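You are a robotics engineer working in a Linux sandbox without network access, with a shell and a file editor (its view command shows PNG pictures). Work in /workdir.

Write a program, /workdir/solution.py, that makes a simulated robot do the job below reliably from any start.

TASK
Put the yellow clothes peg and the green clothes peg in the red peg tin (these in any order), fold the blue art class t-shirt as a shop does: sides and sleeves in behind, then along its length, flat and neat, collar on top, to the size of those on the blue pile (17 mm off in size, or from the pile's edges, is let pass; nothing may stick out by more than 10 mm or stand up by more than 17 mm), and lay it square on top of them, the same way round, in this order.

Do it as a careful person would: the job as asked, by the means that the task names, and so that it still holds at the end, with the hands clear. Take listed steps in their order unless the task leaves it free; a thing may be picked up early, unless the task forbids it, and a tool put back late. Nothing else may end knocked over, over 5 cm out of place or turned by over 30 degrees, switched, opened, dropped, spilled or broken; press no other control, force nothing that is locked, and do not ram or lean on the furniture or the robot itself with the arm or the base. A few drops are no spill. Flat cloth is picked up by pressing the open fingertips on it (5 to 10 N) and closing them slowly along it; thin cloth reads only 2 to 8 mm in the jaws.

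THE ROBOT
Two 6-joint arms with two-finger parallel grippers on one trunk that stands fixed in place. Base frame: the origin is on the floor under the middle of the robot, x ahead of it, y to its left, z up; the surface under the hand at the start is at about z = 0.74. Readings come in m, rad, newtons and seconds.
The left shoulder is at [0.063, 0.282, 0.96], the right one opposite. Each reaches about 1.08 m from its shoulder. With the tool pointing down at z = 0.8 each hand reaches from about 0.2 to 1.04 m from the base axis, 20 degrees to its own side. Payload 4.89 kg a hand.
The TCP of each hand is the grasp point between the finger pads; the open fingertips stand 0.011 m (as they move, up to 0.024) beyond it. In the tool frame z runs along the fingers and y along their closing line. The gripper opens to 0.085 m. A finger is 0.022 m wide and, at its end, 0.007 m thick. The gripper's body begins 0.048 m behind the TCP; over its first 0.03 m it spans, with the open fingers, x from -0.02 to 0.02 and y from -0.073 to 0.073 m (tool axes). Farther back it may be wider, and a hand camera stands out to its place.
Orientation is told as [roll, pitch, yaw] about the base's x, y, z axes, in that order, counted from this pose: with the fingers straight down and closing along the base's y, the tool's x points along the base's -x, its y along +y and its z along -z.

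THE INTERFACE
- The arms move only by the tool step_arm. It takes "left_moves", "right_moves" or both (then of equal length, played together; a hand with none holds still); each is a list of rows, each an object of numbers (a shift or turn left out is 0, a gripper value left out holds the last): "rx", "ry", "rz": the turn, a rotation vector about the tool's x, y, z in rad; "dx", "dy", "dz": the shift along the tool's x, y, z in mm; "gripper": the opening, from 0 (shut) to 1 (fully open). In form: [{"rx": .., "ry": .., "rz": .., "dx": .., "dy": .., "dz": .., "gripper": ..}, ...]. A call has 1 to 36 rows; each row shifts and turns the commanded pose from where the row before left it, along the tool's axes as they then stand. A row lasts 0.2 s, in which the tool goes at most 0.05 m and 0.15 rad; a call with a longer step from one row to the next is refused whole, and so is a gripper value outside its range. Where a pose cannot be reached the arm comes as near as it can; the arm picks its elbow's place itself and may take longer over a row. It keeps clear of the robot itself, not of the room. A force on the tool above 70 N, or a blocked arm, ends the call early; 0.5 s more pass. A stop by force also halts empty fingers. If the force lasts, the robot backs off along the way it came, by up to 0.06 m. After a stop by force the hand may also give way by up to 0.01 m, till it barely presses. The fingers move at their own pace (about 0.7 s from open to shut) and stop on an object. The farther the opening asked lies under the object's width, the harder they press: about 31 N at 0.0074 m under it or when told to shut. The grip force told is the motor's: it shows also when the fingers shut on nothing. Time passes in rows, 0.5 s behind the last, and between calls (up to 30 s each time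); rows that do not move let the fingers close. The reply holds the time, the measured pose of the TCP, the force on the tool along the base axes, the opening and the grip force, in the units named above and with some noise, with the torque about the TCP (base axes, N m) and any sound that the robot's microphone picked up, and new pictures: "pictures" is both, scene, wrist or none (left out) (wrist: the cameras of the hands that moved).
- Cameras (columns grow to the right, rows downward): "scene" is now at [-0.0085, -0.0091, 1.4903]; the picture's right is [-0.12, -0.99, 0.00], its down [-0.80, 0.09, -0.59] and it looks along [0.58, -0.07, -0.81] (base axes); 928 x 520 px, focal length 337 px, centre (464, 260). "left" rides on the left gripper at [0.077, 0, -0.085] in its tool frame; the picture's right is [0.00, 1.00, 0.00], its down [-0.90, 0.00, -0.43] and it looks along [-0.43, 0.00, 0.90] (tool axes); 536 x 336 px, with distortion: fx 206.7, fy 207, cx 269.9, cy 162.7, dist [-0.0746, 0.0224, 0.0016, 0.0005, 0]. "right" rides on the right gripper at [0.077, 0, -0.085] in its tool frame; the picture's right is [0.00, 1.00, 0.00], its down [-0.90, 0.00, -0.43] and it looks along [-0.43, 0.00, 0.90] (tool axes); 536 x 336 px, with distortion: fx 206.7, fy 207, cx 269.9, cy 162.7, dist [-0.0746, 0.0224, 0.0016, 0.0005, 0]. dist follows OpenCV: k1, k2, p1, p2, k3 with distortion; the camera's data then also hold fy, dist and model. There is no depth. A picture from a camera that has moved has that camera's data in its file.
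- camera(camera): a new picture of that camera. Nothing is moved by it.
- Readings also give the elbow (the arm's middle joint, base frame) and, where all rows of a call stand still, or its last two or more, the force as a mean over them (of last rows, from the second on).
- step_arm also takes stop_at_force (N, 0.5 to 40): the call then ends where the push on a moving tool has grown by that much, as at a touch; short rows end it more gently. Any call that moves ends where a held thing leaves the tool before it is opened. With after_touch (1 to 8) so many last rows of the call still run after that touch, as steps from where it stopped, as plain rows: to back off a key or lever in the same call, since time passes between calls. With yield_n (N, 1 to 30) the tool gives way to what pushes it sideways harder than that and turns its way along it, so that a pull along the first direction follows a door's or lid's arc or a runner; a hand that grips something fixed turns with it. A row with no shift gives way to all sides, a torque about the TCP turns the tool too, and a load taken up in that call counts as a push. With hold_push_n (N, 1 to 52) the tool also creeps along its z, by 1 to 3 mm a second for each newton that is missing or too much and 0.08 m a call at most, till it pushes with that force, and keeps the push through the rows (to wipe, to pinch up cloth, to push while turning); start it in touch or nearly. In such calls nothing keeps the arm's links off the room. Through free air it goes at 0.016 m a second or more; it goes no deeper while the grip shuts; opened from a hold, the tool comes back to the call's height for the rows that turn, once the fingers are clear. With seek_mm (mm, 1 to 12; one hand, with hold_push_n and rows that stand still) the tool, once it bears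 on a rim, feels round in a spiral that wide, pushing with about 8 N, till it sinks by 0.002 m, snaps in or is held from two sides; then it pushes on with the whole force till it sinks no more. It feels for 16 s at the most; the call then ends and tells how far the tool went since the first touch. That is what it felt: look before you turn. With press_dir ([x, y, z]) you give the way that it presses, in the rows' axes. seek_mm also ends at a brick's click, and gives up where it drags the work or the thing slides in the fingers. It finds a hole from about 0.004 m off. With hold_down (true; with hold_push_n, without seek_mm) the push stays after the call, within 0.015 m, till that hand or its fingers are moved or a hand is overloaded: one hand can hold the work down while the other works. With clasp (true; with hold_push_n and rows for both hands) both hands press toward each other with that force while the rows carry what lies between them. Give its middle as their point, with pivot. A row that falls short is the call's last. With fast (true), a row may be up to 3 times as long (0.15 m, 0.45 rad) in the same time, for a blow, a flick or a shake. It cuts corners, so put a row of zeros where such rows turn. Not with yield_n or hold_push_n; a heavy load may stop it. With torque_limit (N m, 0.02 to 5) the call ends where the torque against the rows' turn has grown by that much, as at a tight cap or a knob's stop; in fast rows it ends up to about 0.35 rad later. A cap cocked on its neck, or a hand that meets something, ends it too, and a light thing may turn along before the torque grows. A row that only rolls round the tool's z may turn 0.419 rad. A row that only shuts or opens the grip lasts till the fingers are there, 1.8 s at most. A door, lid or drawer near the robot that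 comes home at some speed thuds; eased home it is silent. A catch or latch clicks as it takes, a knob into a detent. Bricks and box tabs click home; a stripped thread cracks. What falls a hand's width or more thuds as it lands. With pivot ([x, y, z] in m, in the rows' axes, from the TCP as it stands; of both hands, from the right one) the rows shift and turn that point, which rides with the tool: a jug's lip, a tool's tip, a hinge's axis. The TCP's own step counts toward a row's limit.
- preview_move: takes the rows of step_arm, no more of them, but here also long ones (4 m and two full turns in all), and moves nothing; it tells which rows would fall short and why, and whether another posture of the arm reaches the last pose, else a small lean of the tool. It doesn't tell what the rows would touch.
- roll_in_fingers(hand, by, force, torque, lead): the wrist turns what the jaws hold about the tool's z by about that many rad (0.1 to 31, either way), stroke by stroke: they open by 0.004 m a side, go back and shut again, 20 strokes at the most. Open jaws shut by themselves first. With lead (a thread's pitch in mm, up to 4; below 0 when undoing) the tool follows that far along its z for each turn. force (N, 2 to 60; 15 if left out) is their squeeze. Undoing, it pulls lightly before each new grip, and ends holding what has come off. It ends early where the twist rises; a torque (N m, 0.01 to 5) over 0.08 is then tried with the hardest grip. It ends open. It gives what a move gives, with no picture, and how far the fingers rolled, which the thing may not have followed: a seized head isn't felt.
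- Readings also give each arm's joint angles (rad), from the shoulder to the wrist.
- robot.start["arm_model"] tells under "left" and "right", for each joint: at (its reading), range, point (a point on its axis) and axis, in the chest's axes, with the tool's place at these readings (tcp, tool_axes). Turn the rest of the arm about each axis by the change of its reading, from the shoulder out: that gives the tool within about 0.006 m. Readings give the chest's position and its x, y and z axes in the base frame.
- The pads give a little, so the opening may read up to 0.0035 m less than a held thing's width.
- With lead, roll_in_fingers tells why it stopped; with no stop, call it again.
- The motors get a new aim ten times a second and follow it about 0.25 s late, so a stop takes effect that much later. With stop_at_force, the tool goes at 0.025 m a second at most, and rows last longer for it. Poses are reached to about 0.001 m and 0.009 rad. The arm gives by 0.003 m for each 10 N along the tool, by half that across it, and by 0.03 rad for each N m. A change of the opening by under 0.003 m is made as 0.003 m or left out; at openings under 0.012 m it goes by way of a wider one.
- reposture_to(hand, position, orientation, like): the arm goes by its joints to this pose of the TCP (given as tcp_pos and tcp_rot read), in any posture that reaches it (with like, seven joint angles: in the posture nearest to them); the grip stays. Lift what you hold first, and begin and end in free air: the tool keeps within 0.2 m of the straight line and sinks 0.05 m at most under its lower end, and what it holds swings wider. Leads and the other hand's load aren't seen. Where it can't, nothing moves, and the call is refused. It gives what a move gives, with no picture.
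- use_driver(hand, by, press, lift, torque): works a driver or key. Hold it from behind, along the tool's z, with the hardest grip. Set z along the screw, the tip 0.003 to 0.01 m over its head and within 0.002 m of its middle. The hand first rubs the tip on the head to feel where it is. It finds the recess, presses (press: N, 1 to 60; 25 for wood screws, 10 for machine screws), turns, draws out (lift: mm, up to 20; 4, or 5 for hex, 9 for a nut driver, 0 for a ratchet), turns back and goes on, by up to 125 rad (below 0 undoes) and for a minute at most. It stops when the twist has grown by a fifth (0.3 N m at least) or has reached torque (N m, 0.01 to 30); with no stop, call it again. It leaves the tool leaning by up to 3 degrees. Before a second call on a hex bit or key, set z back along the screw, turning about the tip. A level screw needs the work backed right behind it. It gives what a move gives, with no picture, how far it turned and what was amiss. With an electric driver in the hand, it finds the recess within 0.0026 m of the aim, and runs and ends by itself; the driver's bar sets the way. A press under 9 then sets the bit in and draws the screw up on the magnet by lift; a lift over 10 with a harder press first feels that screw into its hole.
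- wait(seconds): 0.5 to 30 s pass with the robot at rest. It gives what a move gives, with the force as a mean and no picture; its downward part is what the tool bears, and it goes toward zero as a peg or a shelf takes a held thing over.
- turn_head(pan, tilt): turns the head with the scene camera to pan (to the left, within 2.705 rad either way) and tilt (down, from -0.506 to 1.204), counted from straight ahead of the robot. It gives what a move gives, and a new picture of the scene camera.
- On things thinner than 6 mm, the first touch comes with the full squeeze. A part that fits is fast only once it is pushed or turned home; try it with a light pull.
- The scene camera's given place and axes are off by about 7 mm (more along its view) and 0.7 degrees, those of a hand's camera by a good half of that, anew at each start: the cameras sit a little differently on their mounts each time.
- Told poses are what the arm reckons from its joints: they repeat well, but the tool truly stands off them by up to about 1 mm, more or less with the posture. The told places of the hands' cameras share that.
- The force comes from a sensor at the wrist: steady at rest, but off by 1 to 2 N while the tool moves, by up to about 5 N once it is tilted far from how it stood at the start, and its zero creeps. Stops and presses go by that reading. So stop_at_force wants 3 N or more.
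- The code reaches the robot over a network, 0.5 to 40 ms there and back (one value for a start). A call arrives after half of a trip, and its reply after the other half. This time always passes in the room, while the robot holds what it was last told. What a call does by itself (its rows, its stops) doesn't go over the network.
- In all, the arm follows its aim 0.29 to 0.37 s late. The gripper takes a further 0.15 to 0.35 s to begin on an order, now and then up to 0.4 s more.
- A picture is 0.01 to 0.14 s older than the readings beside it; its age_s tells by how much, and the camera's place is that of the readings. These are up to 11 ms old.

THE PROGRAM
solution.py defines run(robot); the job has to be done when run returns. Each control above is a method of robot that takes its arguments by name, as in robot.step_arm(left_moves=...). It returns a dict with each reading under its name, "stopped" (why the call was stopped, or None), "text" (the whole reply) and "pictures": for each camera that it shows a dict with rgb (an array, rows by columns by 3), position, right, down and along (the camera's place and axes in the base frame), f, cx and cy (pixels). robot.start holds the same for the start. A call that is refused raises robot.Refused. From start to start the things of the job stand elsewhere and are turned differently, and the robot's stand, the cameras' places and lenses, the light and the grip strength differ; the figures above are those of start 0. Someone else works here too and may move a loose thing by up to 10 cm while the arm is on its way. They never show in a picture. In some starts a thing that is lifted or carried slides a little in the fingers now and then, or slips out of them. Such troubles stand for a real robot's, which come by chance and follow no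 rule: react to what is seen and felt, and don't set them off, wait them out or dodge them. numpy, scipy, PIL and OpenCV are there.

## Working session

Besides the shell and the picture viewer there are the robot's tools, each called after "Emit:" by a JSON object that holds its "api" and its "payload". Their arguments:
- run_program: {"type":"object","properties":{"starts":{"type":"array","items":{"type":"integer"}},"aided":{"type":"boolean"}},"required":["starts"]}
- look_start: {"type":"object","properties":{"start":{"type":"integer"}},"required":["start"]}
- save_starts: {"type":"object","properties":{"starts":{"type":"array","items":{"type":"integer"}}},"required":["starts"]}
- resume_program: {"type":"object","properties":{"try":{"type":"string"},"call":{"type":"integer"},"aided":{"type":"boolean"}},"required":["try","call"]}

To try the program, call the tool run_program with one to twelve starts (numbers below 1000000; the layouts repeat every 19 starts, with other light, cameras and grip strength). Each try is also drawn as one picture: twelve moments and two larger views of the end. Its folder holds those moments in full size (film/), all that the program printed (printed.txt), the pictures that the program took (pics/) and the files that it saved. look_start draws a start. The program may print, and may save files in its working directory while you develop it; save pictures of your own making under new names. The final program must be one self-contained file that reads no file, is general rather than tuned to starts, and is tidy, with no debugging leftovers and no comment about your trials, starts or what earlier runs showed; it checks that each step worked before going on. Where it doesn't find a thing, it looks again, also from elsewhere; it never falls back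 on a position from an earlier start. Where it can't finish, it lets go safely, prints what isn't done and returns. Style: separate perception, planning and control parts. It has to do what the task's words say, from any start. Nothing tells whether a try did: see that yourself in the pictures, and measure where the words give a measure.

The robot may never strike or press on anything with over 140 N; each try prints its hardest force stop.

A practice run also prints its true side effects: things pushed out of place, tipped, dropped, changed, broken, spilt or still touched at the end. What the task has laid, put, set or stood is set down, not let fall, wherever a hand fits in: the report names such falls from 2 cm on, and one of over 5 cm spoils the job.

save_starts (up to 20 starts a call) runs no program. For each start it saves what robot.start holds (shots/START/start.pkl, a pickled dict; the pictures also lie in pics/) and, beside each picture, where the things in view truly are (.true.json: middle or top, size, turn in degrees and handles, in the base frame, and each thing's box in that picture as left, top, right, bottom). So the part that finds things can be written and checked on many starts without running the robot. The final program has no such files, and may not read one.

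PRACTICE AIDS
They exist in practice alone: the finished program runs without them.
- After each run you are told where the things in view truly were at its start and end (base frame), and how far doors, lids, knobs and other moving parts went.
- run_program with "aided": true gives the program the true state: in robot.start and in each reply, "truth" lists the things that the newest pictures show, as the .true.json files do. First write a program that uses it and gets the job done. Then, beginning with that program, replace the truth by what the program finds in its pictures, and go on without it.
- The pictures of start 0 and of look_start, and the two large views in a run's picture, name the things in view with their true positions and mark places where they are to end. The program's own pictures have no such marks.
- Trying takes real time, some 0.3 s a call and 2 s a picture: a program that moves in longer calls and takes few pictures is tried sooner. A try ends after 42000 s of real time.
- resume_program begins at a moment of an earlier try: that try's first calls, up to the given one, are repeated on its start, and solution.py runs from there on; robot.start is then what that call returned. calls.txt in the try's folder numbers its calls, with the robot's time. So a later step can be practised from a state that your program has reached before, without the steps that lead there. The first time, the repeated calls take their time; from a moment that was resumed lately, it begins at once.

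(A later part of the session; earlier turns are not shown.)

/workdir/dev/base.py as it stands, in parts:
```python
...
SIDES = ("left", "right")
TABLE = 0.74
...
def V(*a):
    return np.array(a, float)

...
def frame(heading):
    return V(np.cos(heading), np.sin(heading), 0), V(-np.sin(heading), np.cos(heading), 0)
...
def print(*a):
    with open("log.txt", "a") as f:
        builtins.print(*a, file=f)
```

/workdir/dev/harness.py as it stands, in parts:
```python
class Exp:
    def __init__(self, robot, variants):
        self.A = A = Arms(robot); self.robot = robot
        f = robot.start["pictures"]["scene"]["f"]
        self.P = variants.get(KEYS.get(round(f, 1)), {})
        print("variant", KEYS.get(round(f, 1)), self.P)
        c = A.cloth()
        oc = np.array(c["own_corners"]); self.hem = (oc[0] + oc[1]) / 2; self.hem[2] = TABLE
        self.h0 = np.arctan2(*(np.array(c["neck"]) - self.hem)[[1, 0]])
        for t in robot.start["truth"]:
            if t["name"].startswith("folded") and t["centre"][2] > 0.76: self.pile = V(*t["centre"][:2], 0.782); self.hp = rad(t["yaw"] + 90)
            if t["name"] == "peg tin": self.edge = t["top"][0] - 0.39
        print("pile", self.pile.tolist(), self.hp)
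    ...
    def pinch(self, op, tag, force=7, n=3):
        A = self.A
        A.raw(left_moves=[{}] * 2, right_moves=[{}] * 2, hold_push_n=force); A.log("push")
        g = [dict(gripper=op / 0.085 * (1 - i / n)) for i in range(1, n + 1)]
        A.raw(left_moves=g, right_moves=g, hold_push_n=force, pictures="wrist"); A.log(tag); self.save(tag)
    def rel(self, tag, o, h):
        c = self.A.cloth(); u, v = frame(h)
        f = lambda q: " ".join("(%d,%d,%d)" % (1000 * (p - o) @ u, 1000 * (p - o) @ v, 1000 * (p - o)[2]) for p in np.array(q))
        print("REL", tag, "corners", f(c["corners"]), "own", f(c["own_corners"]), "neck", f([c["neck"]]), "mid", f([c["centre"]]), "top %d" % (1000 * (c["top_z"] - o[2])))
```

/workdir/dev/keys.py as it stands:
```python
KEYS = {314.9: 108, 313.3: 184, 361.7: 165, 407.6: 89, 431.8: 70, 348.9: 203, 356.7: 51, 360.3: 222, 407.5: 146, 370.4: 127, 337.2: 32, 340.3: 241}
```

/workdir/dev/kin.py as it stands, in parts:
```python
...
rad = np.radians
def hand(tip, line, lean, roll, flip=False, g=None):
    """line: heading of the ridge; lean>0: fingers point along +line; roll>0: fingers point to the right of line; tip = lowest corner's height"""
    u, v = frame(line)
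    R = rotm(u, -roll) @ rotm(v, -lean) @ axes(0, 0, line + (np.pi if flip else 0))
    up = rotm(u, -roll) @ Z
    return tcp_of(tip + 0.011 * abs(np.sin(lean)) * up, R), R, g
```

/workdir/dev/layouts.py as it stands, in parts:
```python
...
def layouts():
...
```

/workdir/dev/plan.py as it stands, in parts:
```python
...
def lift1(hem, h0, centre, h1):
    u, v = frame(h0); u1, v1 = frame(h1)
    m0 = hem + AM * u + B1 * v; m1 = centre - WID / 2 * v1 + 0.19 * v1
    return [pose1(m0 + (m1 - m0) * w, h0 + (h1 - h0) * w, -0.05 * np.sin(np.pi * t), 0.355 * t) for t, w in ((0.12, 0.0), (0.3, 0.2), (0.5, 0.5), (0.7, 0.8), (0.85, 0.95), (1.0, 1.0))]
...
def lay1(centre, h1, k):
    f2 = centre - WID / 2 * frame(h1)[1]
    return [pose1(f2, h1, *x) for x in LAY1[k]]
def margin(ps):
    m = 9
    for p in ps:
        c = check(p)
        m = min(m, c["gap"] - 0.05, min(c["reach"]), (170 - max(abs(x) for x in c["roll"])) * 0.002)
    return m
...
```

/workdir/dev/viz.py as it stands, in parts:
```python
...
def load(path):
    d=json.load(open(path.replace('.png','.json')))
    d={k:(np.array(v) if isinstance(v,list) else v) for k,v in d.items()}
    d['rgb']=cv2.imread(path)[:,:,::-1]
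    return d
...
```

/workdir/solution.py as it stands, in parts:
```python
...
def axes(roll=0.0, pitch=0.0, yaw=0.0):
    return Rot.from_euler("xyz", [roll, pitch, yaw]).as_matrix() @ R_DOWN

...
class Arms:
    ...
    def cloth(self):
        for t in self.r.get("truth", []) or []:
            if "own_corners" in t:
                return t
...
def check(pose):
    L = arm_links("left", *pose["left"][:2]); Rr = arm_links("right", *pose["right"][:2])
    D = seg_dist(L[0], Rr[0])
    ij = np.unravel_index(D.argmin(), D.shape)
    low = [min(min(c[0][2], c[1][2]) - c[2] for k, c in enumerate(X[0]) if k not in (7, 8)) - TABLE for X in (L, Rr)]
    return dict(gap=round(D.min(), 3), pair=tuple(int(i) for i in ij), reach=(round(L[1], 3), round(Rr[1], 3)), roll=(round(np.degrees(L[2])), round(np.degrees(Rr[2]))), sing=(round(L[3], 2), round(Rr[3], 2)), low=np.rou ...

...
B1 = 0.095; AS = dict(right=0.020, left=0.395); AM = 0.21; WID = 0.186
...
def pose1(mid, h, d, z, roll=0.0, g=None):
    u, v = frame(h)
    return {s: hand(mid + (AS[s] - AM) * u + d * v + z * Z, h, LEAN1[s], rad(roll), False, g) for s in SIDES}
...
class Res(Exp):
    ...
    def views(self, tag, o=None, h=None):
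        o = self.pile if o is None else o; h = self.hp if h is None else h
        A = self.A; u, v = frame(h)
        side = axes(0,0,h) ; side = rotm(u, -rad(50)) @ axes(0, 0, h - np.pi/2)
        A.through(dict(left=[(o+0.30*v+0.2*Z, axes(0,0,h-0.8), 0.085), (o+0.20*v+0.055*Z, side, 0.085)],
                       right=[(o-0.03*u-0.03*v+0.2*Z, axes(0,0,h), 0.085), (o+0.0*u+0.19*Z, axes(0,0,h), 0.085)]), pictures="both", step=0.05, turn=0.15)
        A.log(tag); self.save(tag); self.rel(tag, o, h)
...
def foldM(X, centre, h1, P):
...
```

View /workdir/view/a.png

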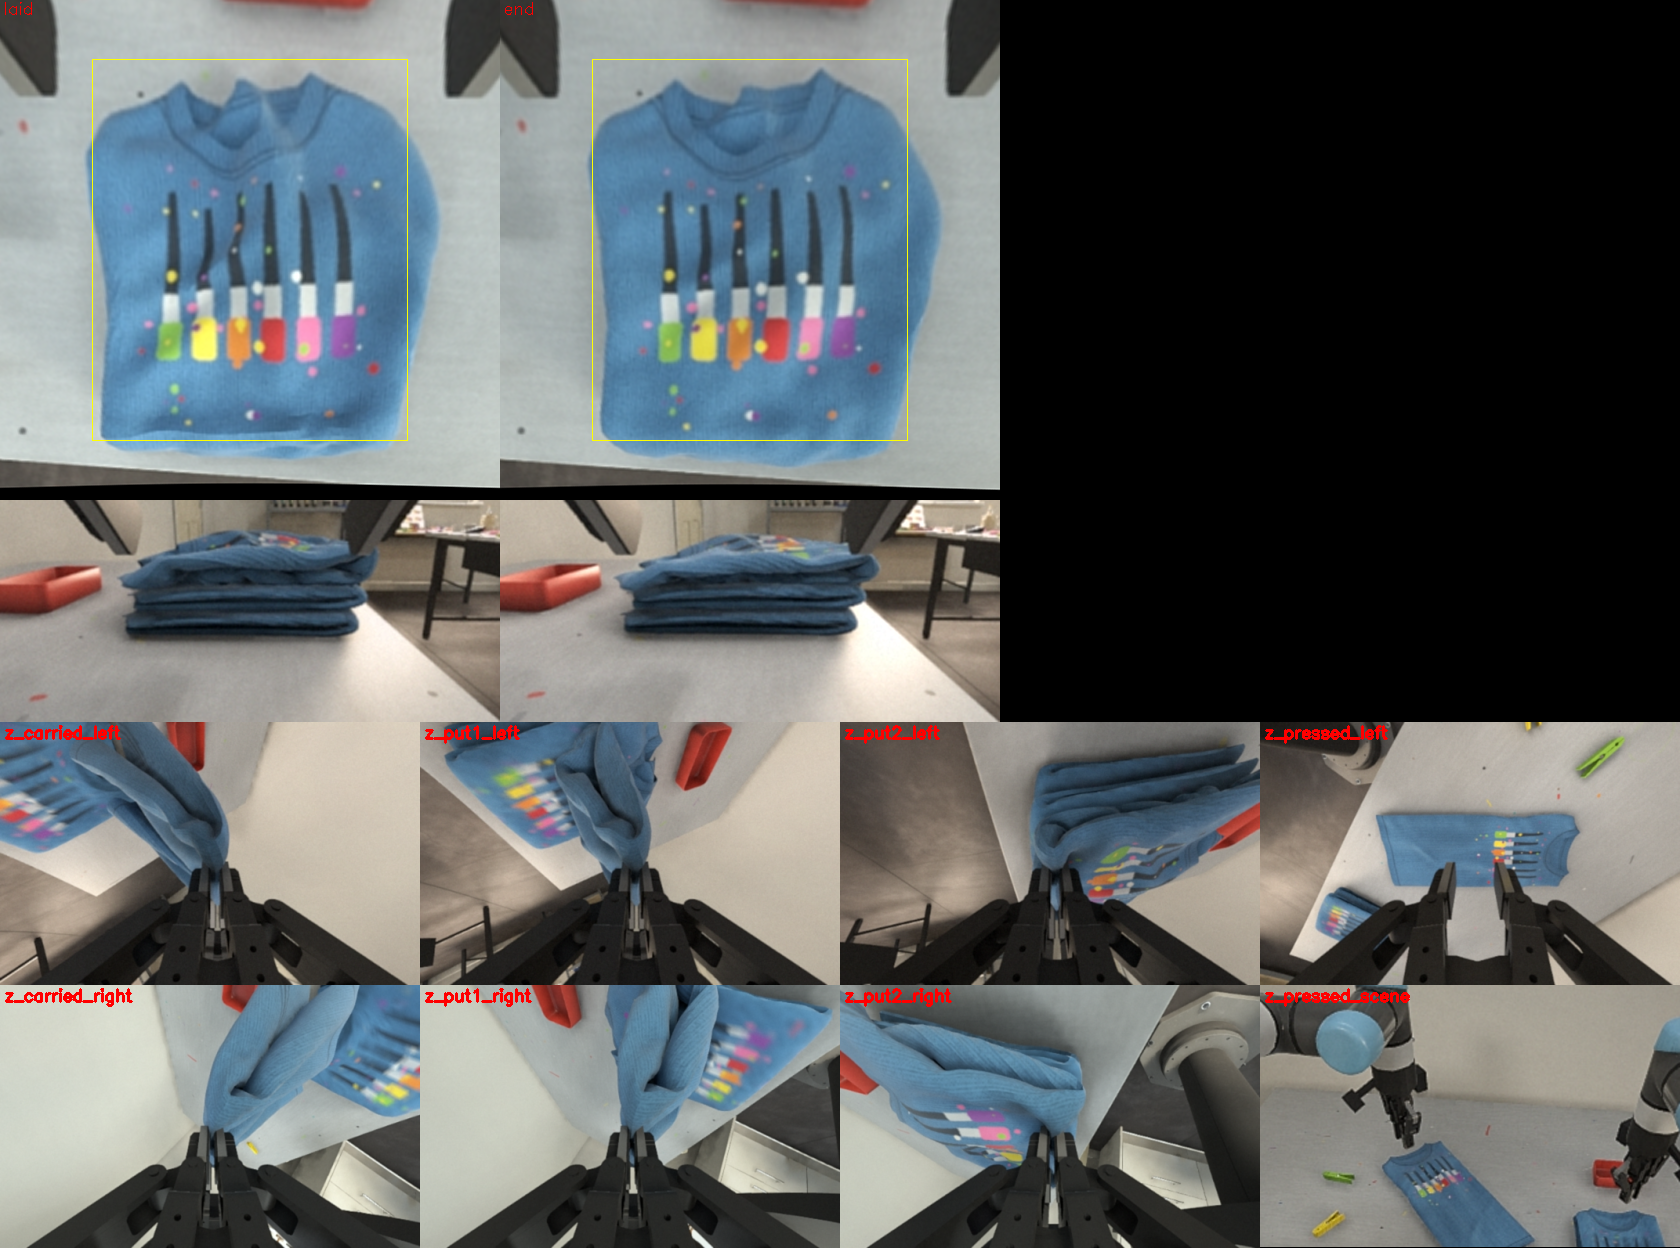

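```bash
cd /workdir && grep -A2 "^\[pinch2" runs/009_start32/log.txt runs/011_start32/log.txt | cut -c1-170; cat > dev/pland.py <<'E'

def poseD(mid, h, s, z, roll=0.0, g=None, bb=0.065, lean=(25,10)):
    u, v = frame(h)
    return {k: hand(mid + s * u + z * Z + (bb if k == "left" else -bb) * v, h + np.pi / 2, rad(-lean[0] if k=="left" else lean[1]), rad(roll), k == "left", g) for k in SIDES}
E
cat > /tmp/p.py <<'E'
exec(open('dev/base.py').read().split('import builtins')[0])
for f in ('kin','plan','pland','layouts'): exec(open(f'dev/{f}.py').read())
for i,d in enumerate(layouts()):
    best=(-9,); edge=d['tin'][0]-0.39; pile=d['pile']
    for h1 in rad(np.arange(0,101,10)):
        u,v=frame(h1)
        cx0=edge+0.02+0.21*abs(u[0])+0.11*u[1]; cy0=pile[1]+0.115+0.03+0.21*u[1]+0.12*abs(u[0])
        for cx in cx0+np.array([0,0.04,0.08]):
            for cy in cy0+np.array([0,0.04,0.08]):
                c=V(cx,cy,TABLE)
                m1=margin(lift1(d['hem'],d['h0'],c,h1)[1::2]+[lay1(c,h1,k)[-1] for k in range(3)])
                if m1<best[0]: continue
                m2,ln=max((margin([poseD(c,h1,0.195,0,lean=l)]),l) for l in ((25,10),(10,25),(30,5),(18,18),(40,0)))
                if min(m1,m2)>best[0]: best=(min(m1,m2),round(m1,3),round(m2,3),ln,c[:2].round(3),round(np.degrees(h1)))
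    top=max((round(margin([poseD(pile,d['hp'],0.085,0.41,r,lean=l)]),3),r,l) for r in (40,50,60,70,80) for l in ((25,10),(35,0),(30,5)))
    print(i,best[1:],top)
E
python3 /tmp/p.py
```

```text
runs/009_start32/log.txt:[pinch2] t=35.7 real=58 stop=None
runs/009_start32/log.txt-     left [0.7044, 0.1913, 0.7707] [0.004, -0.494, -0.871] F [0.9, -0.5, 7.4] w 0.0065 12.5
runs/009_start32/log.txt-     right [0.7603, 0.1231, 0.7683] [-0.007, -0.49, 2.278] F [0.2, -0.7, 8.1] w 0.0071 13.4
--
runs/011_start32/log.txt:[pinch2] t=65.0 real=214 stop=None
runs/011_start32/log.txt-     left [0.6962, 0.1864, 0.7704] [-0.002, -0.489, -0.873] F [2.0, -1.0, 7.9] w 0.0071 12.4
runs/011_start32/log.txt-     right [0.7534, 0.1186, 0.7683] [0.002, -0.487, 2.271] F [-0.1, -1.1, 7.9] w 0.0037 22.1
0 (np.float64(0.062), np.float64(0.06), (40, 0), array([ 0.54 , -0.002]), 60) (np.float64(0.059), 80, (35, 0))
1 (np.float64(0.067), np.float64(0.06), (40, 0), array([0.55 , 0.027]), 90) (np.float64(0.059), 80, (35, 0))
2 (np.float64(0.06), np.float64(0.053), (40, 0), array([0.55 , 0.059]), 90) (np.float64(0.059), 80, (35, 0))
3 (np.float64(0.052), np.float64(0.028), (40, 0), array([0.6  , 0.048]), 90) (np.float64(0.059), 80, (35, 0))
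4 (np.float64(0.062), 0.052, (40, 0), array([ 0.6 , -0.01]), 90) (np.float64(0.059), 80, (35, 0))
5 (np.float64(0.001), np.float64(0.01), (10, 25), array([0.666, 0.113]), 10) (np.float64(0.059), 80, (35, 0))
6 (np.float64(0.049), np.float64(0.026), (40, 0), array([0.55 , 0.093]), 90) (np.float64(0.059), 80, (35, 0))
7 (np.float64(-0.023), np.float64(-0.003), (18, 18), array([0.75 , 0.009]), 0) (np.float64(0.059), 80, (35, 0))
8 (np.float64(0.06), np.float64(0.018), (40, 0), array([0.65 , 0.013]), 90) (np.float64(0.059), 80, (35, 0))
9 (np.float64(-0.026), np.float64(-0.008), (10, 25), array([0.75 , 0.055]), 0) (np.float64(0.059), 80, (35, 0))
10 (np.float64(0.063), np.float64(0.06), (40, 0), array([0.55 , 0.042]), 90) (np.float64(0.059), 80, (35, 0))
11 (np.float64(0.059), np.float64(0.06), (40, 0), array([0.55 , 0.023]), 90) (np.float64(0.059), 80, (35, 0))
12 (np.float64(0.054), np.float64(0.047), (30, 5), array([0.45 , 0.122]), 90) (np.float64(0.059), 80, (35, 0))
13 (np.float64(-0.006), np.float64(0.047), (10, 25), array([0.7  , 0.035]), 0) (np.float64(0.059), 80, (35, 0))
14 (np.float64(0.06), np.float64(0.06), (40, 0), array([0.535, 0.039]), 80) (np.float64(0.059), 80, (35, 0))
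15 (np.float64(0.062), np.float64(0.06), (40, 0), array([ 0.59, -0.09]), 60) (np.float64(0.058), 80, (35, 0))
16 (np.float64(0.058), 0.052, (40, 0), array([ 0.6  , -0.013]), 90) (np.float64(0.059), 80, (35, 0))
17 (np.float64(0.056), np.float64(0.034), (40, 0), array([0.6 , 0.04]), 90) (np.float64(0.059), 80, (35, 0))
18 (np.float64(-0.005), np.float64(0.045), (10, 25), array([0.7  , 0.027]), 0) (np.float64(0.059), 80, (35, 0))
```

Emit:
{"api": "save_starts", "payload": {"starts": [21,40,59,78,97,116,135,154,173,192,211,230]}}

```text
shots/21: start.pkl, pics/000_scene.true.json, pics/000_right.true.json, pics/000_left.true.json
shots/40: start.pkl, pics/000_scene.true.json, pics/000_right.true.json, pics/000_left.true.json
shots/59: start.pkl, pics/000_scene.true.json, pics/000_right.true.json, pics/000_left.true.json
shots/78: start.pkl, pics/000_scene.true.json, pics/000_right.true.json, pics/000_left.true.json
shots/97: start.pkl, pics/000_scene.true.json, pics/000_right.true.json, pics/000_left.true.json
shots/116: start.pkl, pics/000_scene.true.json, pics/000_right.true.json, pics/000_left.true.json
shots/135: start.pkl, pics/000_scene.true.json, pics/000_right.true.json, pics/000_left.true.json
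shots/154: start.pkl, pics/000_scene.true.json, pics/000_right.true.json, pics/000_left.true.json
shots/173: start.pkl, pics/000_scene.true.json, pics/000_right.true.json, pics/000_left.true.json
shots/192: start.pkl, pics/000_scene.true.json, pics/000_right.true.json, pics/000_left.true.json
shots/211: start.pkl, pics/000_scene.true.json, pics/000_right.true.json, pics/000_left.true.json
shots/230: start.pkl, pics/000_scene.true.json, pics/000_right.true.json, pics/000_left.true.json
```

```bash
cd /workdir && cat > dev/mkkeys.py <<'E'
import pickle,glob
K={}
for d in glob.glob('shots/*'):
    s=int(d.split('/')[1]); p=pickle.load(open(d+'/start.pkl','rb'))
    k=(round(p['pictures']['scene']['f'],1),round(p['left_tcp_pos'][0],2)); assert k not in K; K[k]=s
open('dev/keys.py','w').write('KEYS = '+repr(K)+'\n')
E
python3 dev/mkkeys.py && sed -i 's/KEYS.get(round(f, 1))/KEYS.get((round(f, 1), round(robot.start["left_tcp_pos"][0], 2)))/g' dev/harness.py && cat > dev/e10.py <<'E'
VAR = {21:dict(D=1), 40:dict(D=1,bb=0.052,at=0.395), 59:dict(D=1,bb=0.075,at=0.385), 78:dict(D=1,bb=0.06,at=0.405,op=0.05), 97:dict(D=1,bb=0.06,at=0.37), 116:dict(D=1,bb=0.06,peel=0.4),
       135:dict(W=0.172,extra=0), 154:dict(W=0.172,extra=8), 173:dict(W=0.172,BB=0.043,extra=8), 192:dict(W=0.172,op=0.055,extra=3,spread=0.003), 211:dict(W=0.178,BB=0.04,extra=4,spread=0.002), 230:dict(W=0.172,BB=0.03,extra=0,lean=(32,32))}
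def strip(X, centre, h1, W):
    global B1, WID, LAY1
    thr=X.thr; hem,h0=X.hem,X.h0; u,v=frame(h0); u1,v1=frame(h1)
    k=W/0.186; B1=0.095*k; WID=W
    LAY1=[[(0.15+(1-k)*0.093,0.322-(1-k)*0.095,0),(0.05,0.245-(1-k)*0.13,0),(-0.02,0.182*k,0)]]+[[(d*k,max(z*k,0.009),r) for d,z,r in L] for L in LAY1[1:]]
    mid0 = hem+AM*u+B1*v; OP=0.034
    thr([pose1(mid0,h0,0,0.10,g=OP), pose1(mid0,h0,0,0.015)], "over", step=0.05, turn=0.15)
    thr([pose1(mid0,h0,0,0.002)], "near", step=0.007)
    X.pinch(OP,"pinch1",n=2)
    thr(lift1(hem,h0,centre,h1), "lift", step=0.04)
    thr(lay1(centre,h1,0), "lay0", step=0.025)
    thr(lay1(centre,h1,1)+lay1(centre,h1,2), "lay2", step=0.022)
    f2=centre-WID/2*v1+(WID-0.186)*v1
    thr([pose1(f2,h1,0.176,0.014,54,0.016)]*2+[pose1(f2,h1,0.205,0.018,54), pose1(f2,h1,0.23,0.09,30), pose1(f2,h1,0.20,0.22,0)], "away", step=0.035, pictures="both")
    X.rel("strip",centre,h1)

def foldD(X, centre, h1, P):
    A=X.A; thr=X.thr; pile,hp=X.pile,X.hp; up,vp=frame(hp); u1,v1=frame(h1)
    c=A.cloth(); q=np.array(c["corners"]); a=(q-centre)@u1; b=(q-centre)@v1
    a0=np.sort(a)[:2].mean(); OP=P.get("op",0.040); bb=P.get("bb",0.062); at=P.get("at",0.395)
    mid=centre+(a0+at)*u1+b.mean()*v1
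    D=lambda m,h,s,z,r=0,g=None: poseD(m,h,s,z,r,g,bb,(35,3))
    thr([D(mid,h1,0,0.2,g=OP), D(mid,h1,0,0.03)], "over2", step=0.05, turn=0.15)
    thr([D(mid,h1,0,0.004)], "near2", step=0.009)
    X.pinch(OP,"pinch2", n=2)
    pe=P.get("peel",1.0); H=at+0.035
    thr([D(mid,h1,s*pe,z,r) for s,z,r in ((-0.01,0.03,0),(-0.14,0.19,20),(-0.27,0.32,40),(-0.34,H,55))], "lift2", step=0.035, pictures="scene")
    e=at-0.395
    m0,m1=mid-0.34*pe*u1+H*Z, pile+0.085*up+(0.40+e)*Z
    thr([D(m0+(m1-m0)*i/10,h1+(hp-h1)*i/10,0,0,55+1.5*i) for i in range(1,11)], "carried", step=0.04, pictures="both")
    X.rel("hang",m1,hp)
    f=pile-0.112*up
    thr([D(f,hp,d,z+e,r) for d,z,r in ((0.197,0.385,70),(0.18,0.355,65),(0.06,0.24,40),(-0.02,0.175,20))], "put1", step=0.025, pictures="both")
    X.rel("put1",pile,hp)
    k=1+e/0.165
    thr([D(f,hp,d*k,z*k,r) for d,z,r in ((0.03,0.16,15),(0.08,0.12,12),(0.125,0.07,10),(0.155,0.03,5),(0.162,0.011,0))], "put2", step=0.022, pictures="wrist")
    X.rel("put2",pile,hp)
    d=0.162*k
    thr([D(f,hp,d+OP/2*t,0.011,0,0.006+OP*t) for t in (0.25,0.5,0.75,1,1,1)]+[D(f,hp,d+OP/2,0.13)], "away2", step=0.03)

def run(robot):
    X = Exp(robot, VAR); X.__class__=Res; A=X.A; P=X.P
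    centre,h1 = (V(0.56,0.07,TABLE), rad(85)) if P.get("D") else (V(0.62,0.07,TABLE), rad(55))
    strip(X,centre,h1,P.get("W",0.186))
    if P.get("D"): foldD(X,centre,h1,P)
    else: foldM(X,centre,h1,dict(P,s0=-0.02,at=0.202))
    X.views("end")
E
cat > dev/fake.py <<'E'
import sys,pickle,json,os,builtins; sys.path.insert(0,'.')
import numpy as np
from scipy.spatial.transform import Rotation as Rot
import solution as S
S.print=lambda *a:None
class Fake:
    def __init__(s,n):
        s.start=pickle.load(open(f'shots/{n}/start.pkl','rb'))
        T={}
        for c in ('scene','left','right'):
            for t in json.load(open(f'shots/{n}/pics/000_{c}.true.json'))['things']: T[(t['name'],str(t.get('centre')))]=t
        s.start['truth']=list(T.values()); s.start.setdefault('stopped',None)
        s.P={k:(np.array(s.start[k+'_tcp_pos']),S.axes(*s.start[k+'_tcp_rot'])) for k in S.SIDES}; s.n=0; s.t=0; s.out=[]
    def step_arm(s,left_moves=None,right_moves=None,**k):
        M=dict(left=left_moves,right=right_moves); n=len(left_moves or right_moves); g=r=9; ro=0; lo=9
        for i in range(n):
            for h in S.SIDES:
                if M[h]:
                    w=M[h][i]; p,R=s.P[h]
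                    s.P[h]=(p+R@np.array([w.get(a,0) for a in('dx','dy','dz')])/1000,R@Rot.from_rotvec([w.get(a,0) for a in('rx','ry','rz')]).as_matrix())
            c=S.check(s.P); g=min(g,c['gap']); r=min(r,*c['reach']); ro=max(ro,*map(abs,c['roll'])); lo=min(lo,*c['low'])
        s.n+=1; s.t+=0.2*n+0.5
        if g<0.055 or r<0.01 or ro>165 or lo<0.01: s.out.append(f'call {s.n} rows {n} gap {g} reach {r} roll {ro} low {lo}')
        d=dict(s.start,pictures={},text='',clock=s.t)
        for h in S.SIDES:
            d[h+'_tcp_pos']=s.P[h][0].tolist(); d[h+'_tcp_rot']=Rot.from_matrix(s.P[h][1]@S.R_DOWN).as_euler('xyz').tolist()
        return d
orig=S.strip
def strip(X,centre,h1,W):
    orig(X,centre,h1,W); u,v=S.frame(h1)
    for t in X.robot.start['truth']:
        if 'own_corners' in t: t['corners']=[(centre+a*u+b*v).tolist() for a in(-0.205,0.21) for b in(-.09,.09)]
S.strip=strip
f=Fake(int(sys.argv[1])); S.run(f); print(sys.argv[1],'t=%.0f'%f.t,f.out)
E
cat dev/{base,kin,plan,pland,keys,harness,h2,e10}.py > solution.py; for s in 21 40 59 78 97 116 135 154 173 192 211 230; do python3 dev/fake.py $s; done
```

```text
21 t=47 ['call 9 rows 15 gap 0.065 reach -0.008 roll 135 low 0.064', 'call 13 rows 18 gap 0.091 reach 0.035 roll 179 low 0.064', 'call 14 rows 20 gap 0.094 reach 0.116 roll 175 low 0.16']
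40 t=47 ['call 9 rows 15 gap 0.054 reach -0.002 roll 135 low 0.064', 'call 13 rows 18 gap 0.077 reach 0.041 roll 179 low 0.064', 'call 14 rows 20 gap 0.077 reach 0.113 roll 175 low 0.16']
59 t=47 ['call 9 rows 15 gap 0.078 reach -0.008 roll 136 low 0.064', 'call 13 rows 18 gap 0.076 reach 0.035 roll 179 low 0.064', 'call 14 rows 20 gap 0.082 reach 0.116 roll 177 low 0.16']
78 t=48 ['call 9 rows 15 gap 0.063 reach -0.015 roll 134 low 0.064', 'call 13 rows 18 gap 0.09 reach 0.028 roll 177 low 0.064', 'call 14 rows 20 gap 0.091 reach 0.118 roll 173 low 0.16']
97 t=47 ['call 13 rows 18 gap 0.082 reach 0.056 roll 178 low 0.064', 'call 14 rows 20 gap 0.09 reach 0.106 roll 180 low 0.16']
116 t=47 ['call 9 rows 15 gap 0.063 reach -0.007 roll 135 low 0.064']
135 t=42 ['call 9 rows 13 gap 0.053 reach 0.109 roll 128 low 0.078', 'call 10 rows 3 gap 0.053 reach 0.126 roll 128 low 0.052', 'call 11 rows 2 gap 0.053 reach 0.127 roll 128 low 0.052', 'call 12 rows 2 gap 0.053 reach 0.127 roll 128 low 0.052', 'call 13 rows 11 gap 0.053 reach 0.118 roll 131 low 0.07', 'call 14 rows 16 gap 0.053 reach 0.141 roll 129 low 0.16', 'call 15 rows 8 gap 0.053 reach 0.155 roll 129 low 0.16', 'call 16 rows 8 gap 0.053 reach 0.198 roll 132 low 0.102', 'call 17 rows 3 gap 0.053 reach 0.226 roll 133 low 0.104', 'call 18 rows 7 gap 0.053 reach 0.206 roll 134 low 0.117']
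154 t=42 ['call 9 rows 13 gap 0.053 reach 0.109 roll 128 low 0.078', 'call 10 rows 3 gap 0.053 reach 0.126 roll 128 low 0.052', 'call 11 rows 2 gap 0.053 reach 0.127 roll 128 low 0.052', 'call 12 rows 2 gap 0.053 reach 0.127 roll 128 low 0.052', 'call 13 rows 11 gap 0.053 reach 0.096 roll 138 low 0.07', 'call 16 rows 8 gap 0.053 reach 0.221 roll 138 low 0.102', 'call 17 rows 3 gap 0.053 reach 0.226 roll 133 low 0.104', 'call 18 rows 7 gap 0.053 reach 0.206 roll 134 low 0.117']
173 t=42 []
192 t=44 ['call 9 rows 13 gap 0.053 reach 0.109 roll 128 low 0.078', 'call 10 rows 3 gap 0.053 reach 0.126 roll 128 low 0.052', 'call 11 rows 2 gap 0.053 reach 0.127 roll 128 low 0.052', 'call 12 rows 2 gap 0.053 reach 0.127 roll 128 low 0.052']
211 t=42 []
230 t=42 ['call 9 rows 13 gap 0.045 reach 0.103 roll 130 low 0.07', 'call 10 rows 3 gap 0.045 reach 0.12 roll 130 low 0.044', 'call 11 rows 2 gap 0.045 reach 0.121 roll 130 low 0.044', 'call 12 rows 2 gap 0.045 reach 0.121 roll 130 low 0.044', 'call 13 rows 11 gap 0.045 reach 0.109 roll 134 low 0.062', 'call 14 rows 16 gap 0.045 reach 0.133 roll 132 low 0.16', 'call 15 rows 8 gap 0.045 reach 0.162 roll 132 low 0.16', 'call 16 rows 8 gap 0.045 reach 0.206 roll 135 low 0.094', 'call 17 rows 3 gap 0.045 reach 0.233 roll 136 low 0.096', 'call 18 rows 7 gap 0.045 reach 0.216 roll 137 low 0.109']
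```

```bash
cd /workdir && sed -i 's/((-0.01,0.03,0),(-0.14,0.19,20),(-0.27,0.32,40),(-0.34,H,55))/((-0.01,0.03,0),(-0.14,0.19,15),(-0.27,0.32,25),(-0.34,H,30))/; s/0,0,55+1.5\*i)/0,0,30+4*i)/; s/D(mid,h1,0,0.2,g=OP)/D(mid,h1,0,0.13,g=OP)/; s/V(0.56,0.07,TABLE), rad(85)/V(0.555,0.06,TABLE), rad(84)/; s/lean=(32,32)/lean=(33,33)/' dev/e10.py; cat dev/{base,kin,plan,pland,keys,harness,h2,e10}.py > solution.py; for s in 21 40 59 78 97 116 ; do python3 dev/fake.py $s; done
```

```text
21 t=47 ['call 13 rows 17 gap 0.097 reach 0.045 roll 168 low 0.064', 'call 14 rows 20 gap 0.098 reach 0.154 roll 166 low 0.16']
40 t=47 ['call 9 rows 13 gap 0.054 reach 0.026 roll 134 low 0.064', 'call 13 rows 17 gap 0.081 reach 0.051 roll 168 low 0.064', 'call 14 rows 20 gap 0.082 reach 0.15 roll 166 low 0.16']
59 t=47 ['call 13 rows 17 gap 0.085 reach 0.045 roll 169 low 0.064', 'call 14 rows 20 gap 0.091 reach 0.157 roll 168 low 0.16']
78 t=47 ['call 13 rows 17 gap 0.094 reach 0.038 roll 167 low 0.064']
97 t=46 ['call 13 rows 17 gap 0.092 reach 0.066 roll 171 low 0.064', 'call 14 rows 20 gap 0.093 reach 0.148 roll 169 low 0.16']
116 t=47 []
```

Emit:
{"api": "run_program", "payload": {"starts": [21,40,59,78,97,116,135,154,173,192,211,230], "aided": true}}

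```text
start 21: the program ran to its end; ended at 61 s after 18 calls; force stops 0; side effects: none; picture: runs/013_start21/film.png
truly, at the start (base frame, m): yellow clothes peg middle [0.624, 0.39, 0.748], turned -131.0 degrees; peg tin top [0.81, -0.345, 0.744], turned -90.0 degrees; green clothes peg middle [0.783, 0.415, 0.748], turned -69.0 degrees; blue art class t-shirt middle [0.732, 0.047, 0.742], its own corners (two of the hem, then the upper outer ends) [[0.48, 0.18, 0.742], [0.526, -0.15, 0.742], [0.88, -0.187, 0.743], [0.811, 0.313, 0.743]], the middle of its top edge [0.933, 0.075, 0.742], 100% lying open; folded blue t-shirt middle [0.611, -0.296, 0.771], turned -80.0 degrees; folded blue t-shirt middle [0.622, -0.284, 0.75], turned -83.0 degrees
truly, at the end (base frame, m): peg tin top [0.81, -0.345, 0.744], turned -90.0 degrees; green clothes peg middle [0.783, 0.415, 0.748], turned -69.0 degrees; blue art class t-shirt middle [0.612, -0.283, 0.789], its own corners (two of the hem, then the upper outer ends) [[0.68, -0.189, 0.763], [0.719, -0.35, 0.783], [0.564, -0.31, 0.786], [0.503, -0.174, 0.741]], the middle of its top edge [0.682, -0.288, 0.799], 33% lying open; folded blue t-shirt middle [0.611, -0.296, 0.771], turned -80.0 degrees; folded blue t-shirt middle [0.622, -0.284, 0.75], turned -83.0 degrees; red peg tin middle [0.81, -0.345, 0.757], turned -90.0 degrees

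start 40: the program ran to its end; ended at 61 s after 18 calls; force stops 0; side effects: none; picture: runs/013_start40/film.png
truly, at the start (base frame, m): yellow clothes peg middle [0.624, 0.39, 0.748], turned -131.0 degrees; peg tin top [0.81, -0.345, 0.744], turned -90.0 degrees; green clothes peg middle [0.783, 0.415, 0.748], turned -69.0 degrees; blue art class t-shirt middle [0.732, 0.047, 0.742], its own corners (two of the hem, then the upper outer ends) [[0.48, 0.18, 0.742], [0.526, -0.15, 0.742], [0.88, -0.187, 0.743], [0.811, 0.313, 0.743]], the middle of its top edge [0.933, 0.075, 0.742], 100% lying open; folded blue t-shirt middle [0.611, -0.296, 0.771], turned -80.0 degrees; folded blue t-shirt middle [0.622, -0.284, 0.75], turned -83.0 degrees; red peg tin middle [0.81, -0.345, 0.757], turned -90.0 degrees
truly, at the end (base frame, m): peg tin top [0.81, -0.345, 0.744], turned -90.0 degrees; green clothes peg middle [0.783, 0.415, 0.748], turned -69.0 degrees; blue art class t-shirt middle [0.607, -0.284, 0.793], its own corners (two of the hem, then the upper outer ends) [[0.667, -0.192, 0.759], [0.668, -0.334, 0.783], [0.509, -0.38, 0.797], [0.501, -0.207, 0.781]], the middle of its top edge [0.682, -0.28, 0.803], 32% lying open; folded blue t-shirt middle [0.611, -0.296, 0.771], turned -80.0 degrees; folded blue t-shirt middle [0.622, -0.284, 0.75], turned -83.0 degrees; red peg tin middle [0.81, -0.345, 0.757], turned -90.0 degrees

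start 59: the program ran to its end; ended at 52 s after 18 calls; force stops 0; side effects: none; picture: runs/013_start59/film.png
truly, at the start (base frame, m): yellow clothes peg middle [0.624, 0.39, 0.748], turned -131.0 degrees; peg tin top [0.81, -0.345, 0.744], turned -90.0 degrees; green clothes peg middle [0.783, 0.415, 0.748], turned -69.0 degrees; blue art class t-shirt middle [0.732, 0.047, 0.742], its own corners (two of the hem, then the upper outer ends) [[0.48, 0.18, 0.742], [0.526, -0.15, 0.742], [0.88, -0.187, 0.743], [0.811, 0.313, 0.743]], the middle of its top edge [0.933, 0.075, 0.742], 100% lying open; folded blue t-shirt middle [0.611, -0.296, 0.771], turned -80.0 degrees; folded blue t-shirt middle [0.622, -0.284, 0.75], turned -83.0 degrees; red peg tin middle [0.81, -0.345, 0.757], turned -90.0 degrees
truly, at the end (base frame, m): peg tin top [0.81, -0.345, 0.744], turned -90.0 degrees; green clothes peg middle [0.783, 0.415, 0.748], turned -69.0 degrees; blue art class t-shirt middle [0.596, -0.297, 0.787], its own corners (two of the hem, then the upper outer ends) [[0.695, -0.192, 0.76], [0.726, -0.41, 0.761], [0.545, -0.309, 0.786], [0.527, -0.273, 0.791]], the middle of its top edge [0.661, -0.281, 0.788], 34% lying open; folded blue t-shirt middle [0.611, -0.296, 0.771], turned -80.0 degrees; folded blue t-shirt middle [0.622, -0.284, 0.75], turned -83.0 degrees; red peg tin middle [0.81, -0.345, 0.757], turned -90.0 degrees

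start 78: the program ran to its end; ended at 58 s after 18 calls; force stops 0; side effects: none; picture: runs/013_start78/film.png
truly, at the start (base frame, m): yellow clothes peg middle [0.624, 0.39, 0.748], turned -131.0 degrees; peg tin top [0.81, -0.345, 0.744], turned -90.0 degrees; green clothes peg middle [0.783, 0.415, 0.748], turned -69.0 degrees; blue art class t-shirt middle [0.732, 0.047, 0.742], its own corners (two of the hem, then the upper outer ends) [[0.48, 0.18, 0.742], [0.526, -0.15, 0.742], [0.88, -0.187, 0.743], [0.811, 0.313, 0.743]], the middle of its top edge [0.933, 0.075, 0.742], 100% lying open; folded blue t-shirt middle [0.611, -0.296, 0.771], turned -80.0 degrees; folded blue t-shirt middle [0.622, -0.284, 0.75], turned -83.0 degrees; red peg tin middle [0.81, -0.345, 0.757], turned -90.0 degrees
truly, at the end (base frame, m): peg tin top [0.81, -0.345, 0.744], turned -90.0 degrees; green clothes peg middle [0.783, 0.415, 0.748], turned -69.0 degrees; blue art class t-shirt middle [0.625, -0.281, 0.791], its own corners (two of the hem, then the upper outer ends) [[0.682, -0.187, 0.773], [0.722, -0.378, 0.759], [0.568, -0.288, 0.787], [0.586, -0.214, 0.787]], the middle of its top edge [0.703, -0.284, 0.806], 30% lying open; folded blue t-shirt middle [0.611, -0.296, 0.771], turned -80.0 degrees; folded blue t-shirt middle [0.622, -0.284, 0.75], turned -83.0 degrees; red peg tin middle [0.81, -0.345, 0.757], turned -90.0 degrees

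start 97: the program ran to its end; ended at 60 s after 18 calls; force stops 0; side effects: none; picture: runs/013_start97/film.png
truly, at the start (base frame, m): yellow clothes peg middle [0.624, 0.39, 0.748], turned -131.0 degrees; peg tin top [0.81, -0.345, 0.744], turned -90.0 degrees; green clothes peg middle [0.783, 0.415, 0.748], turned -69.0 degrees; blue art class t-shirt middle [0.732, 0.047, 0.742], its own corners (two of the hem, then the upper outer ends) [[0.48, 0.18, 0.742], [0.526, -0.15, 0.742], [0.88, -0.187, 0.743], [0.811, 0.313, 0.743]], the middle of its top edge [0.933, 0.075, 0.742], 100% lying open; folded blue t-shirt middle [0.611, -0.296, 0.771], turned -80.0 degrees; folded blue t-shirt middle [0.622, -0.284, 0.75], turned -83.0 degrees; red peg tin middle [0.81, -0.345, 0.757], turned -90.0 degrees
truly, at the end (base frame, m): peg tin top [0.81, -0.345, 0.744], turned -90.0 degrees; green clothes peg middle [0.783, 0.415, 0.748], turned -69.0 degrees; blue art class t-shirt middle [0.603, -0.288, 0.789], its own corners (two of the hem, then the upper outer ends) [[0.682, -0.183, 0.742], [0.713, -0.374, 0.747], [0.546, -0.282, 0.794], [0.494, -0.195, 0.766]], the middle of its top edge [0.627, -0.295, 0.788], 33% lying open; folded blue t-shirt middle [0.611, -0.296, 0.771], turned -80.0 degrees; folded blue t-shirt middle [0.622, -0.284, 0.75], turned -83.0 degrees; red peg tin middle [0.81, -0.345, 0.757], turned -90.0 degrees

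start 116: the program ran to its end; ended at 59 s after 18 calls; force stops 0; side effects: none; picture: runs/013_start116/film.png
truly, at the start (base frame, m): yellow clothes peg middle [0.624, 0.39, 0.748], turned -131.0 degrees; peg tin top [0.81, -0.345, 0.744], turned -90.0 degrees; green clothes peg middle [0.783, 0.415, 0.748], turned -69.0 degrees; blue art class t-shirt middle [0.732, 0.047, 0.742], its own corners (two of the hem, then the upper outer ends) [[0.48, 0.18, 0.742], [0.526, -0.15, 0.742], [0.88, -0.187, 0.743], [0.811, 0.313, 0.743]], the middle of its top edge [0.933, 0.075, 0.742], 100% lying open; folded blue t-shirt middle [0.611, -0.296, 0.771], turned -80.0 degrees; folded blue t-shirt middle [0.622, -0.284, 0.75], turned -83.0 degrees
truly, at the end (base frame, m): peg tin top [0.81, -0.345, 0.744], turned -90.0 degrees; green clothes peg middle [0.783, 0.415, 0.748], turned -69.0 degrees; blue art class t-shirt middle [0.606, -0.285, 0.791], its own corners (two of the hem, then the upper outer ends) [[0.678, -0.187, 0.768], [0.681, -0.351, 0.783], [0.589, -0.356, 0.795], [0.543, -0.181, 0.741]], the middle of its top edge [0.669, -0.288, 0.802], 32% lying open; folded blue t-shirt middle [0.611, -0.296, 0.771], turned -80.0 degrees; folded blue t-shirt middle [0.622, -0.284, 0.75], turned -83.0 degrees; red peg tin middle [0.81, -0.345, 0.757], turned -90.0 degrees

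start 135: the program ran to its end; ended at 58 s after 19 calls; force stops 0; side effects: none; picture: runs/013_start135/film.png
truly, at the start (base frame, m): yellow clothes peg middle [0.624, 0.39, 0.748], turned -131.0 degrees; peg tin top [0.81, -0.345, 0.744], turned -90.0 degrees; green clothes peg middle [0.783, 0.415, 0.748], turned -69.0 degrees; blue art class t-shirt middle [0.732, 0.047, 0.742], its own corners (two of the hem, then the upper outer ends) [[0.48, 0.18, 0.742], [0.526, -0.15, 0.742], [0.88, -0.187, 0.743], [0.811, 0.313, 0.743]], the middle of its top edge [0.933, 0.075, 0.742], 100% lying open; folded blue t-shirt middle [0.611, -0.296, 0.771], turned -80.0 degrees; folded blue t-shirt middle [0.622, -0.284, 0.75], turned -83.0 degrees
truly, at the end (base frame, m): yellow clothes peg middle [0.624, 0.39, 0.748], turned -131.0 degrees; peg tin top [0.81, -0.345, 0.744], turned -90.0 degrees; blue art class t-shirt middle [0.583, -0.303, 0.796], its own corners (two of the hem, then the upper outer ends) [[0.644, -0.236, 0.789], [0.663, -0.33, 0.788], [0.611, -0.271, 0.793], [0.649, -0.31, 0.787]], the middle of its top edge [0.706, -0.287, 0.783], 30% lying open; folded blue t-shirt middle [0.611, -0.296, 0.771], turned -80.0 degrees; folded blue t-shirt middle [0.622, -0.284, 0.75], turned -83.0 degrees; red peg tin middle [0.81, -0.345, 0.757], turned -90.0 degrees

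start 154: the program ran to its end; ended at 60 s after 19 calls; force stops 0; side effects: none; picture: runs/013_start154/film.png
truly, at the start (base frame, m): yellow clothes peg middle [0.624, 0.39, 0.748], turned -131.0 degrees; peg tin top [0.81, -0.345, 0.744], turned -90.0 degrees; green clothes peg middle [0.783, 0.415, 0.748], turned -69.0 degrees; blue art class t-shirt middle [0.732, 0.047, 0.742], its own corners (two of the hem, then the upper outer ends) [[0.48, 0.18, 0.742], [0.526, -0.15, 0.742], [0.88, -0.187, 0.743], [0.811, 0.313, 0.743]], the middle of its top edge [0.933, 0.075, 0.742], 100% lying open; folded blue t-shirt middle [0.611, -0.296, 0.771], turned -80.0 degrees; folded blue t-shirt middle [0.622, -0.284, 0.75], turned -83.0 degrees; red peg tin middle [0.81, -0.345, 0.757], turned -90.0 degrees
truly, at the end (base frame, m): yellow clothes peg middle [0.624, 0.39, 0.748], turned -131.0 degrees; peg tin top [0.81, -0.345, 0.744], turned -90.0 degrees; blue art class t-shirt middle [0.584, -0.3, 0.797], its own corners (two of the hem, then the upper outer ends) [[0.65, -0.242, 0.786], [0.663, -0.309, 0.785], [0.622, -0.261, 0.794], [0.65, -0.325, 0.802]], the middle of its top edge [0.702, -0.286, 0.783], 27% lying open; folded blue t-shirt middle [0.611, -0.296, 0.771], turned -80.0 degrees; folded blue t-shirt middle [0.622, -0.284, 0.75], turned -83.0 degrees; red peg tin middle [0.81, -0.345, 0.757], turned -90.0 degrees

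start 173: the program ran to its end; ended at 54 s after 19 calls; force stops 0; side effects: none; picture: runs/013_start173/film.png
truly, at the start (base frame, m): yellow clothes peg middle [0.624, 0.39, 0.748], turned -131.0 degrees; peg tin top [0.81, -0.345, 0.744], turned -90.0 degrees; green clothes peg middle [0.783, 0.415, 0.748], turned -69.0 degrees; blue art class t-shirt middle [0.732, 0.047, 0.742], its own corners (two of the hem, then the upper outer ends) [[0.48, 0.18, 0.742], [0.526, -0.15, 0.742], [0.88, -0.187, 0.743], [0.811, 0.313, 0.743]], the middle of its top edge [0.933, 0.075, 0.742], 100% lying open; folded blue t-shirt middle [0.611, -0.296, 0.771], turned -80.0 degrees; folded blue t-shirt middle [0.622, -0.284, 0.75], turned -83.0 degrees
truly, at the end (base frame, m): yellow clothes peg middle [0.624, 0.39, 0.748], turned -131.0 degrees; peg tin top [0.81, -0.345, 0.744], turned -90.0 degrees; green clothes peg middle [0.783, 0.415, 0.748], turned -69.0 degrees; blue art class t-shirt middle [0.584, -0.3, 0.799], its own corners (two of the hem, then the upper outer ends) [[0.634, -0.244, 0.785], [0.658, -0.325, 0.786], [0.606, -0.275, 0.797], [0.645, -0.295, 0.783]], the middle of its top edge [0.705, -0.285, 0.783], 28% lying open; folded blue t-shirt middle [0.611, -0.296, 0.771], turned -80.0 degrees; folded blue t-shirt middle [0.622, -0.284, 0.75], turned -83.0 degrees; red peg tin middle [0.81, -0.345, 0.757], turned -90.0 degrees

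start 192: the program ran to its end; ended at 55 s after 19 calls; force stops 0; side effects: none; picture: runs/013_start192/film.png
truly, at the start (base frame, m): yellow clothes peg middle [0.624, 0.39, 0.748], turned -131.0 degrees; peg tin top [0.81, -0.345, 0.744], turned -90.0 degrees; green clothes peg middle [0.783, 0.415, 0.748], turned -69.0 degrees; blue art class t-shirt middle [0.732, 0.047, 0.742], its own corners (two of the hem, then the upper outer ends) [[0.48, 0.18, 0.742], [0.526, -0.15, 0.742], [0.88, -0.187, 0.743], [0.811, 0.313, 0.743]], the middle of its top edge [0.933, 0.075, 0.742], 100% lying open; folded blue t-shirt middle [0.611, -0.296, 0.771], turned -80.0 degrees; folded blue t-shirt middle [0.622, -0.284, 0.75], turned -83.0 degrees; red peg tin middle [0.81, -0.345, 0.757], turned -90.0 degrees
truly, at the end (base frame, m): peg tin top [0.81, -0.345, 0.744], turned -90.0 degrees; green clothes peg middle [0.783, 0.415, 0.748], turned -69.0 degrees; blue art class t-shirt middle [0.569, -0.299, 0.799], its own corners (two of the hem, then the upper outer ends) [[0.607, -0.268, 0.783], [0.626, -0.299, 0.783], [0.61, -0.26, 0.797], [0.63, -0.34, 0.808]], the middle of its top edge [0.682, -0.274, 0.787], 25% lying open; folded blue t-shirt middle [0.611, -0.296, 0.771], turned -80.0 degrees; folded blue t-shirt middle [0.622, -0.284, 0.75], turned -83.0 degrees; red peg tin middle [0.81, -0.345, 0.757], turned -90.0 degrees

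start 211: the program ran to its end; ended at 60 s after 19 calls; force stops 0; side effects: none; picture: runs/013_start211/film.png
truly, at the start (base frame, m): yellow clothes peg middle [0.624, 0.39, 0.748], turned -131.0 degrees; peg tin top [0.81, -0.345, 0.744], turned -90.0 degrees; green clothes peg middle [0.783, 0.416, 0.748], turned -69.0 degrees; blue art class t-shirt middle [0.732, 0.047, 0.742], its own corners (two of the hem, then the upper outer ends) [[0.48, 0.18, 0.742], [0.526, -0.15, 0.742], [0.88, -0.187, 0.743], [0.811, 0.313, 0.743]], the middle of its top edge [0.933, 0.075, 0.742], 100% lying open; folded blue t-shirt middle [0.611, -0.296, 0.771], turned -80.0 degrees; folded blue t-shirt middle [0.622, -0.284, 0.75], turned -83.0 degrees; red peg tin middle [0.81, -0.345, 0.757], turned -90.0 degrees
truly, at the end (base frame, m): yellow clothes peg middle [0.624, 0.39, 0.748], turned -131.0 degrees; peg tin top [0.81, -0.345, 0.744], turned -90.0 degrees; blue art class t-shirt middle [0.576, -0.305, 0.798], its own corners (two of the hem, then the upper outer ends) [[0.639, -0.232, 0.783], [0.648, -0.324, 0.786], [0.614, -0.262, 0.788], [0.638, -0.342, 0.804]], the middle of its top edge [0.697, -0.283, 0.783], 27% lying open; folded blue t-shirt middle [0.611, -0.296, 0.771], turned -80.0 degrees; folded blue t-shirt middle [0.622, -0.284, 0.75], turned -83.0 degrees; red peg tin middle [0.81, -0.345, 0.757], turned -90.0 degrees

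start 230: the program ran to its end; ended at 60 s after 19 calls; force stops 0; side effects: none; picture: runs/013_start230/film.png
truly, at the start (base frame, m): yellow clothes peg middle [0.624, 0.39, 0.748], turned -131.0 degrees; peg tin top [0.81, -0.345, 0.744], turned -90.0 degrees; green clothes peg middle [0.783, 0.415, 0.748], turned -69.0 degrees; blue art class t-shirt middle [0.732, 0.047, 0.742], its own corners (two of the hem, then the upper outer ends) [[0.48, 0.18, 0.742], [0.526, -0.15, 0.742], [0.88, -0.187, 0.743], [0.811, 0.313, 0.743]], the middle of its top edge [0.933, 0.075, 0.742], 100% lying open; folded blue t-shirt middle [0.611, -0.296, 0.771], turned -80.0 degrees; folded blue t-shirt middle [0.622, -0.284, 0.75], turned -83.0 degrees; red peg tin middle [0.81, -0.345, 0.757], turned -90.0 degrees
truly, at the end (base frame, m): peg tin top [0.81, -0.345, 0.744], turned -90.0 degrees; green clothes peg middle [0.783, 0.415, 0.748], turned -69.0 degrees; blue art class t-shirt middle [0.574, -0.302, 0.8], its own corners (two of the hem, then the upper outer ends) [[0.615, -0.269, 0.786], [0.639, -0.306, 0.786], [0.603, -0.261, 0.797], [0.642, -0.335, 0.806]], the middle of its top edge [0.692, -0.286, 0.784], 26% lying open; folded blue t-shirt middle [0.611, -0.296, 0.771], turned -80.0 degrees; folded blue t-shirt middle [0.622, -0.284, 0.75], turned -83.0 degrees; red peg tin middle [0.81, -0.345, 0.757], turned -90.0 degrees
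```

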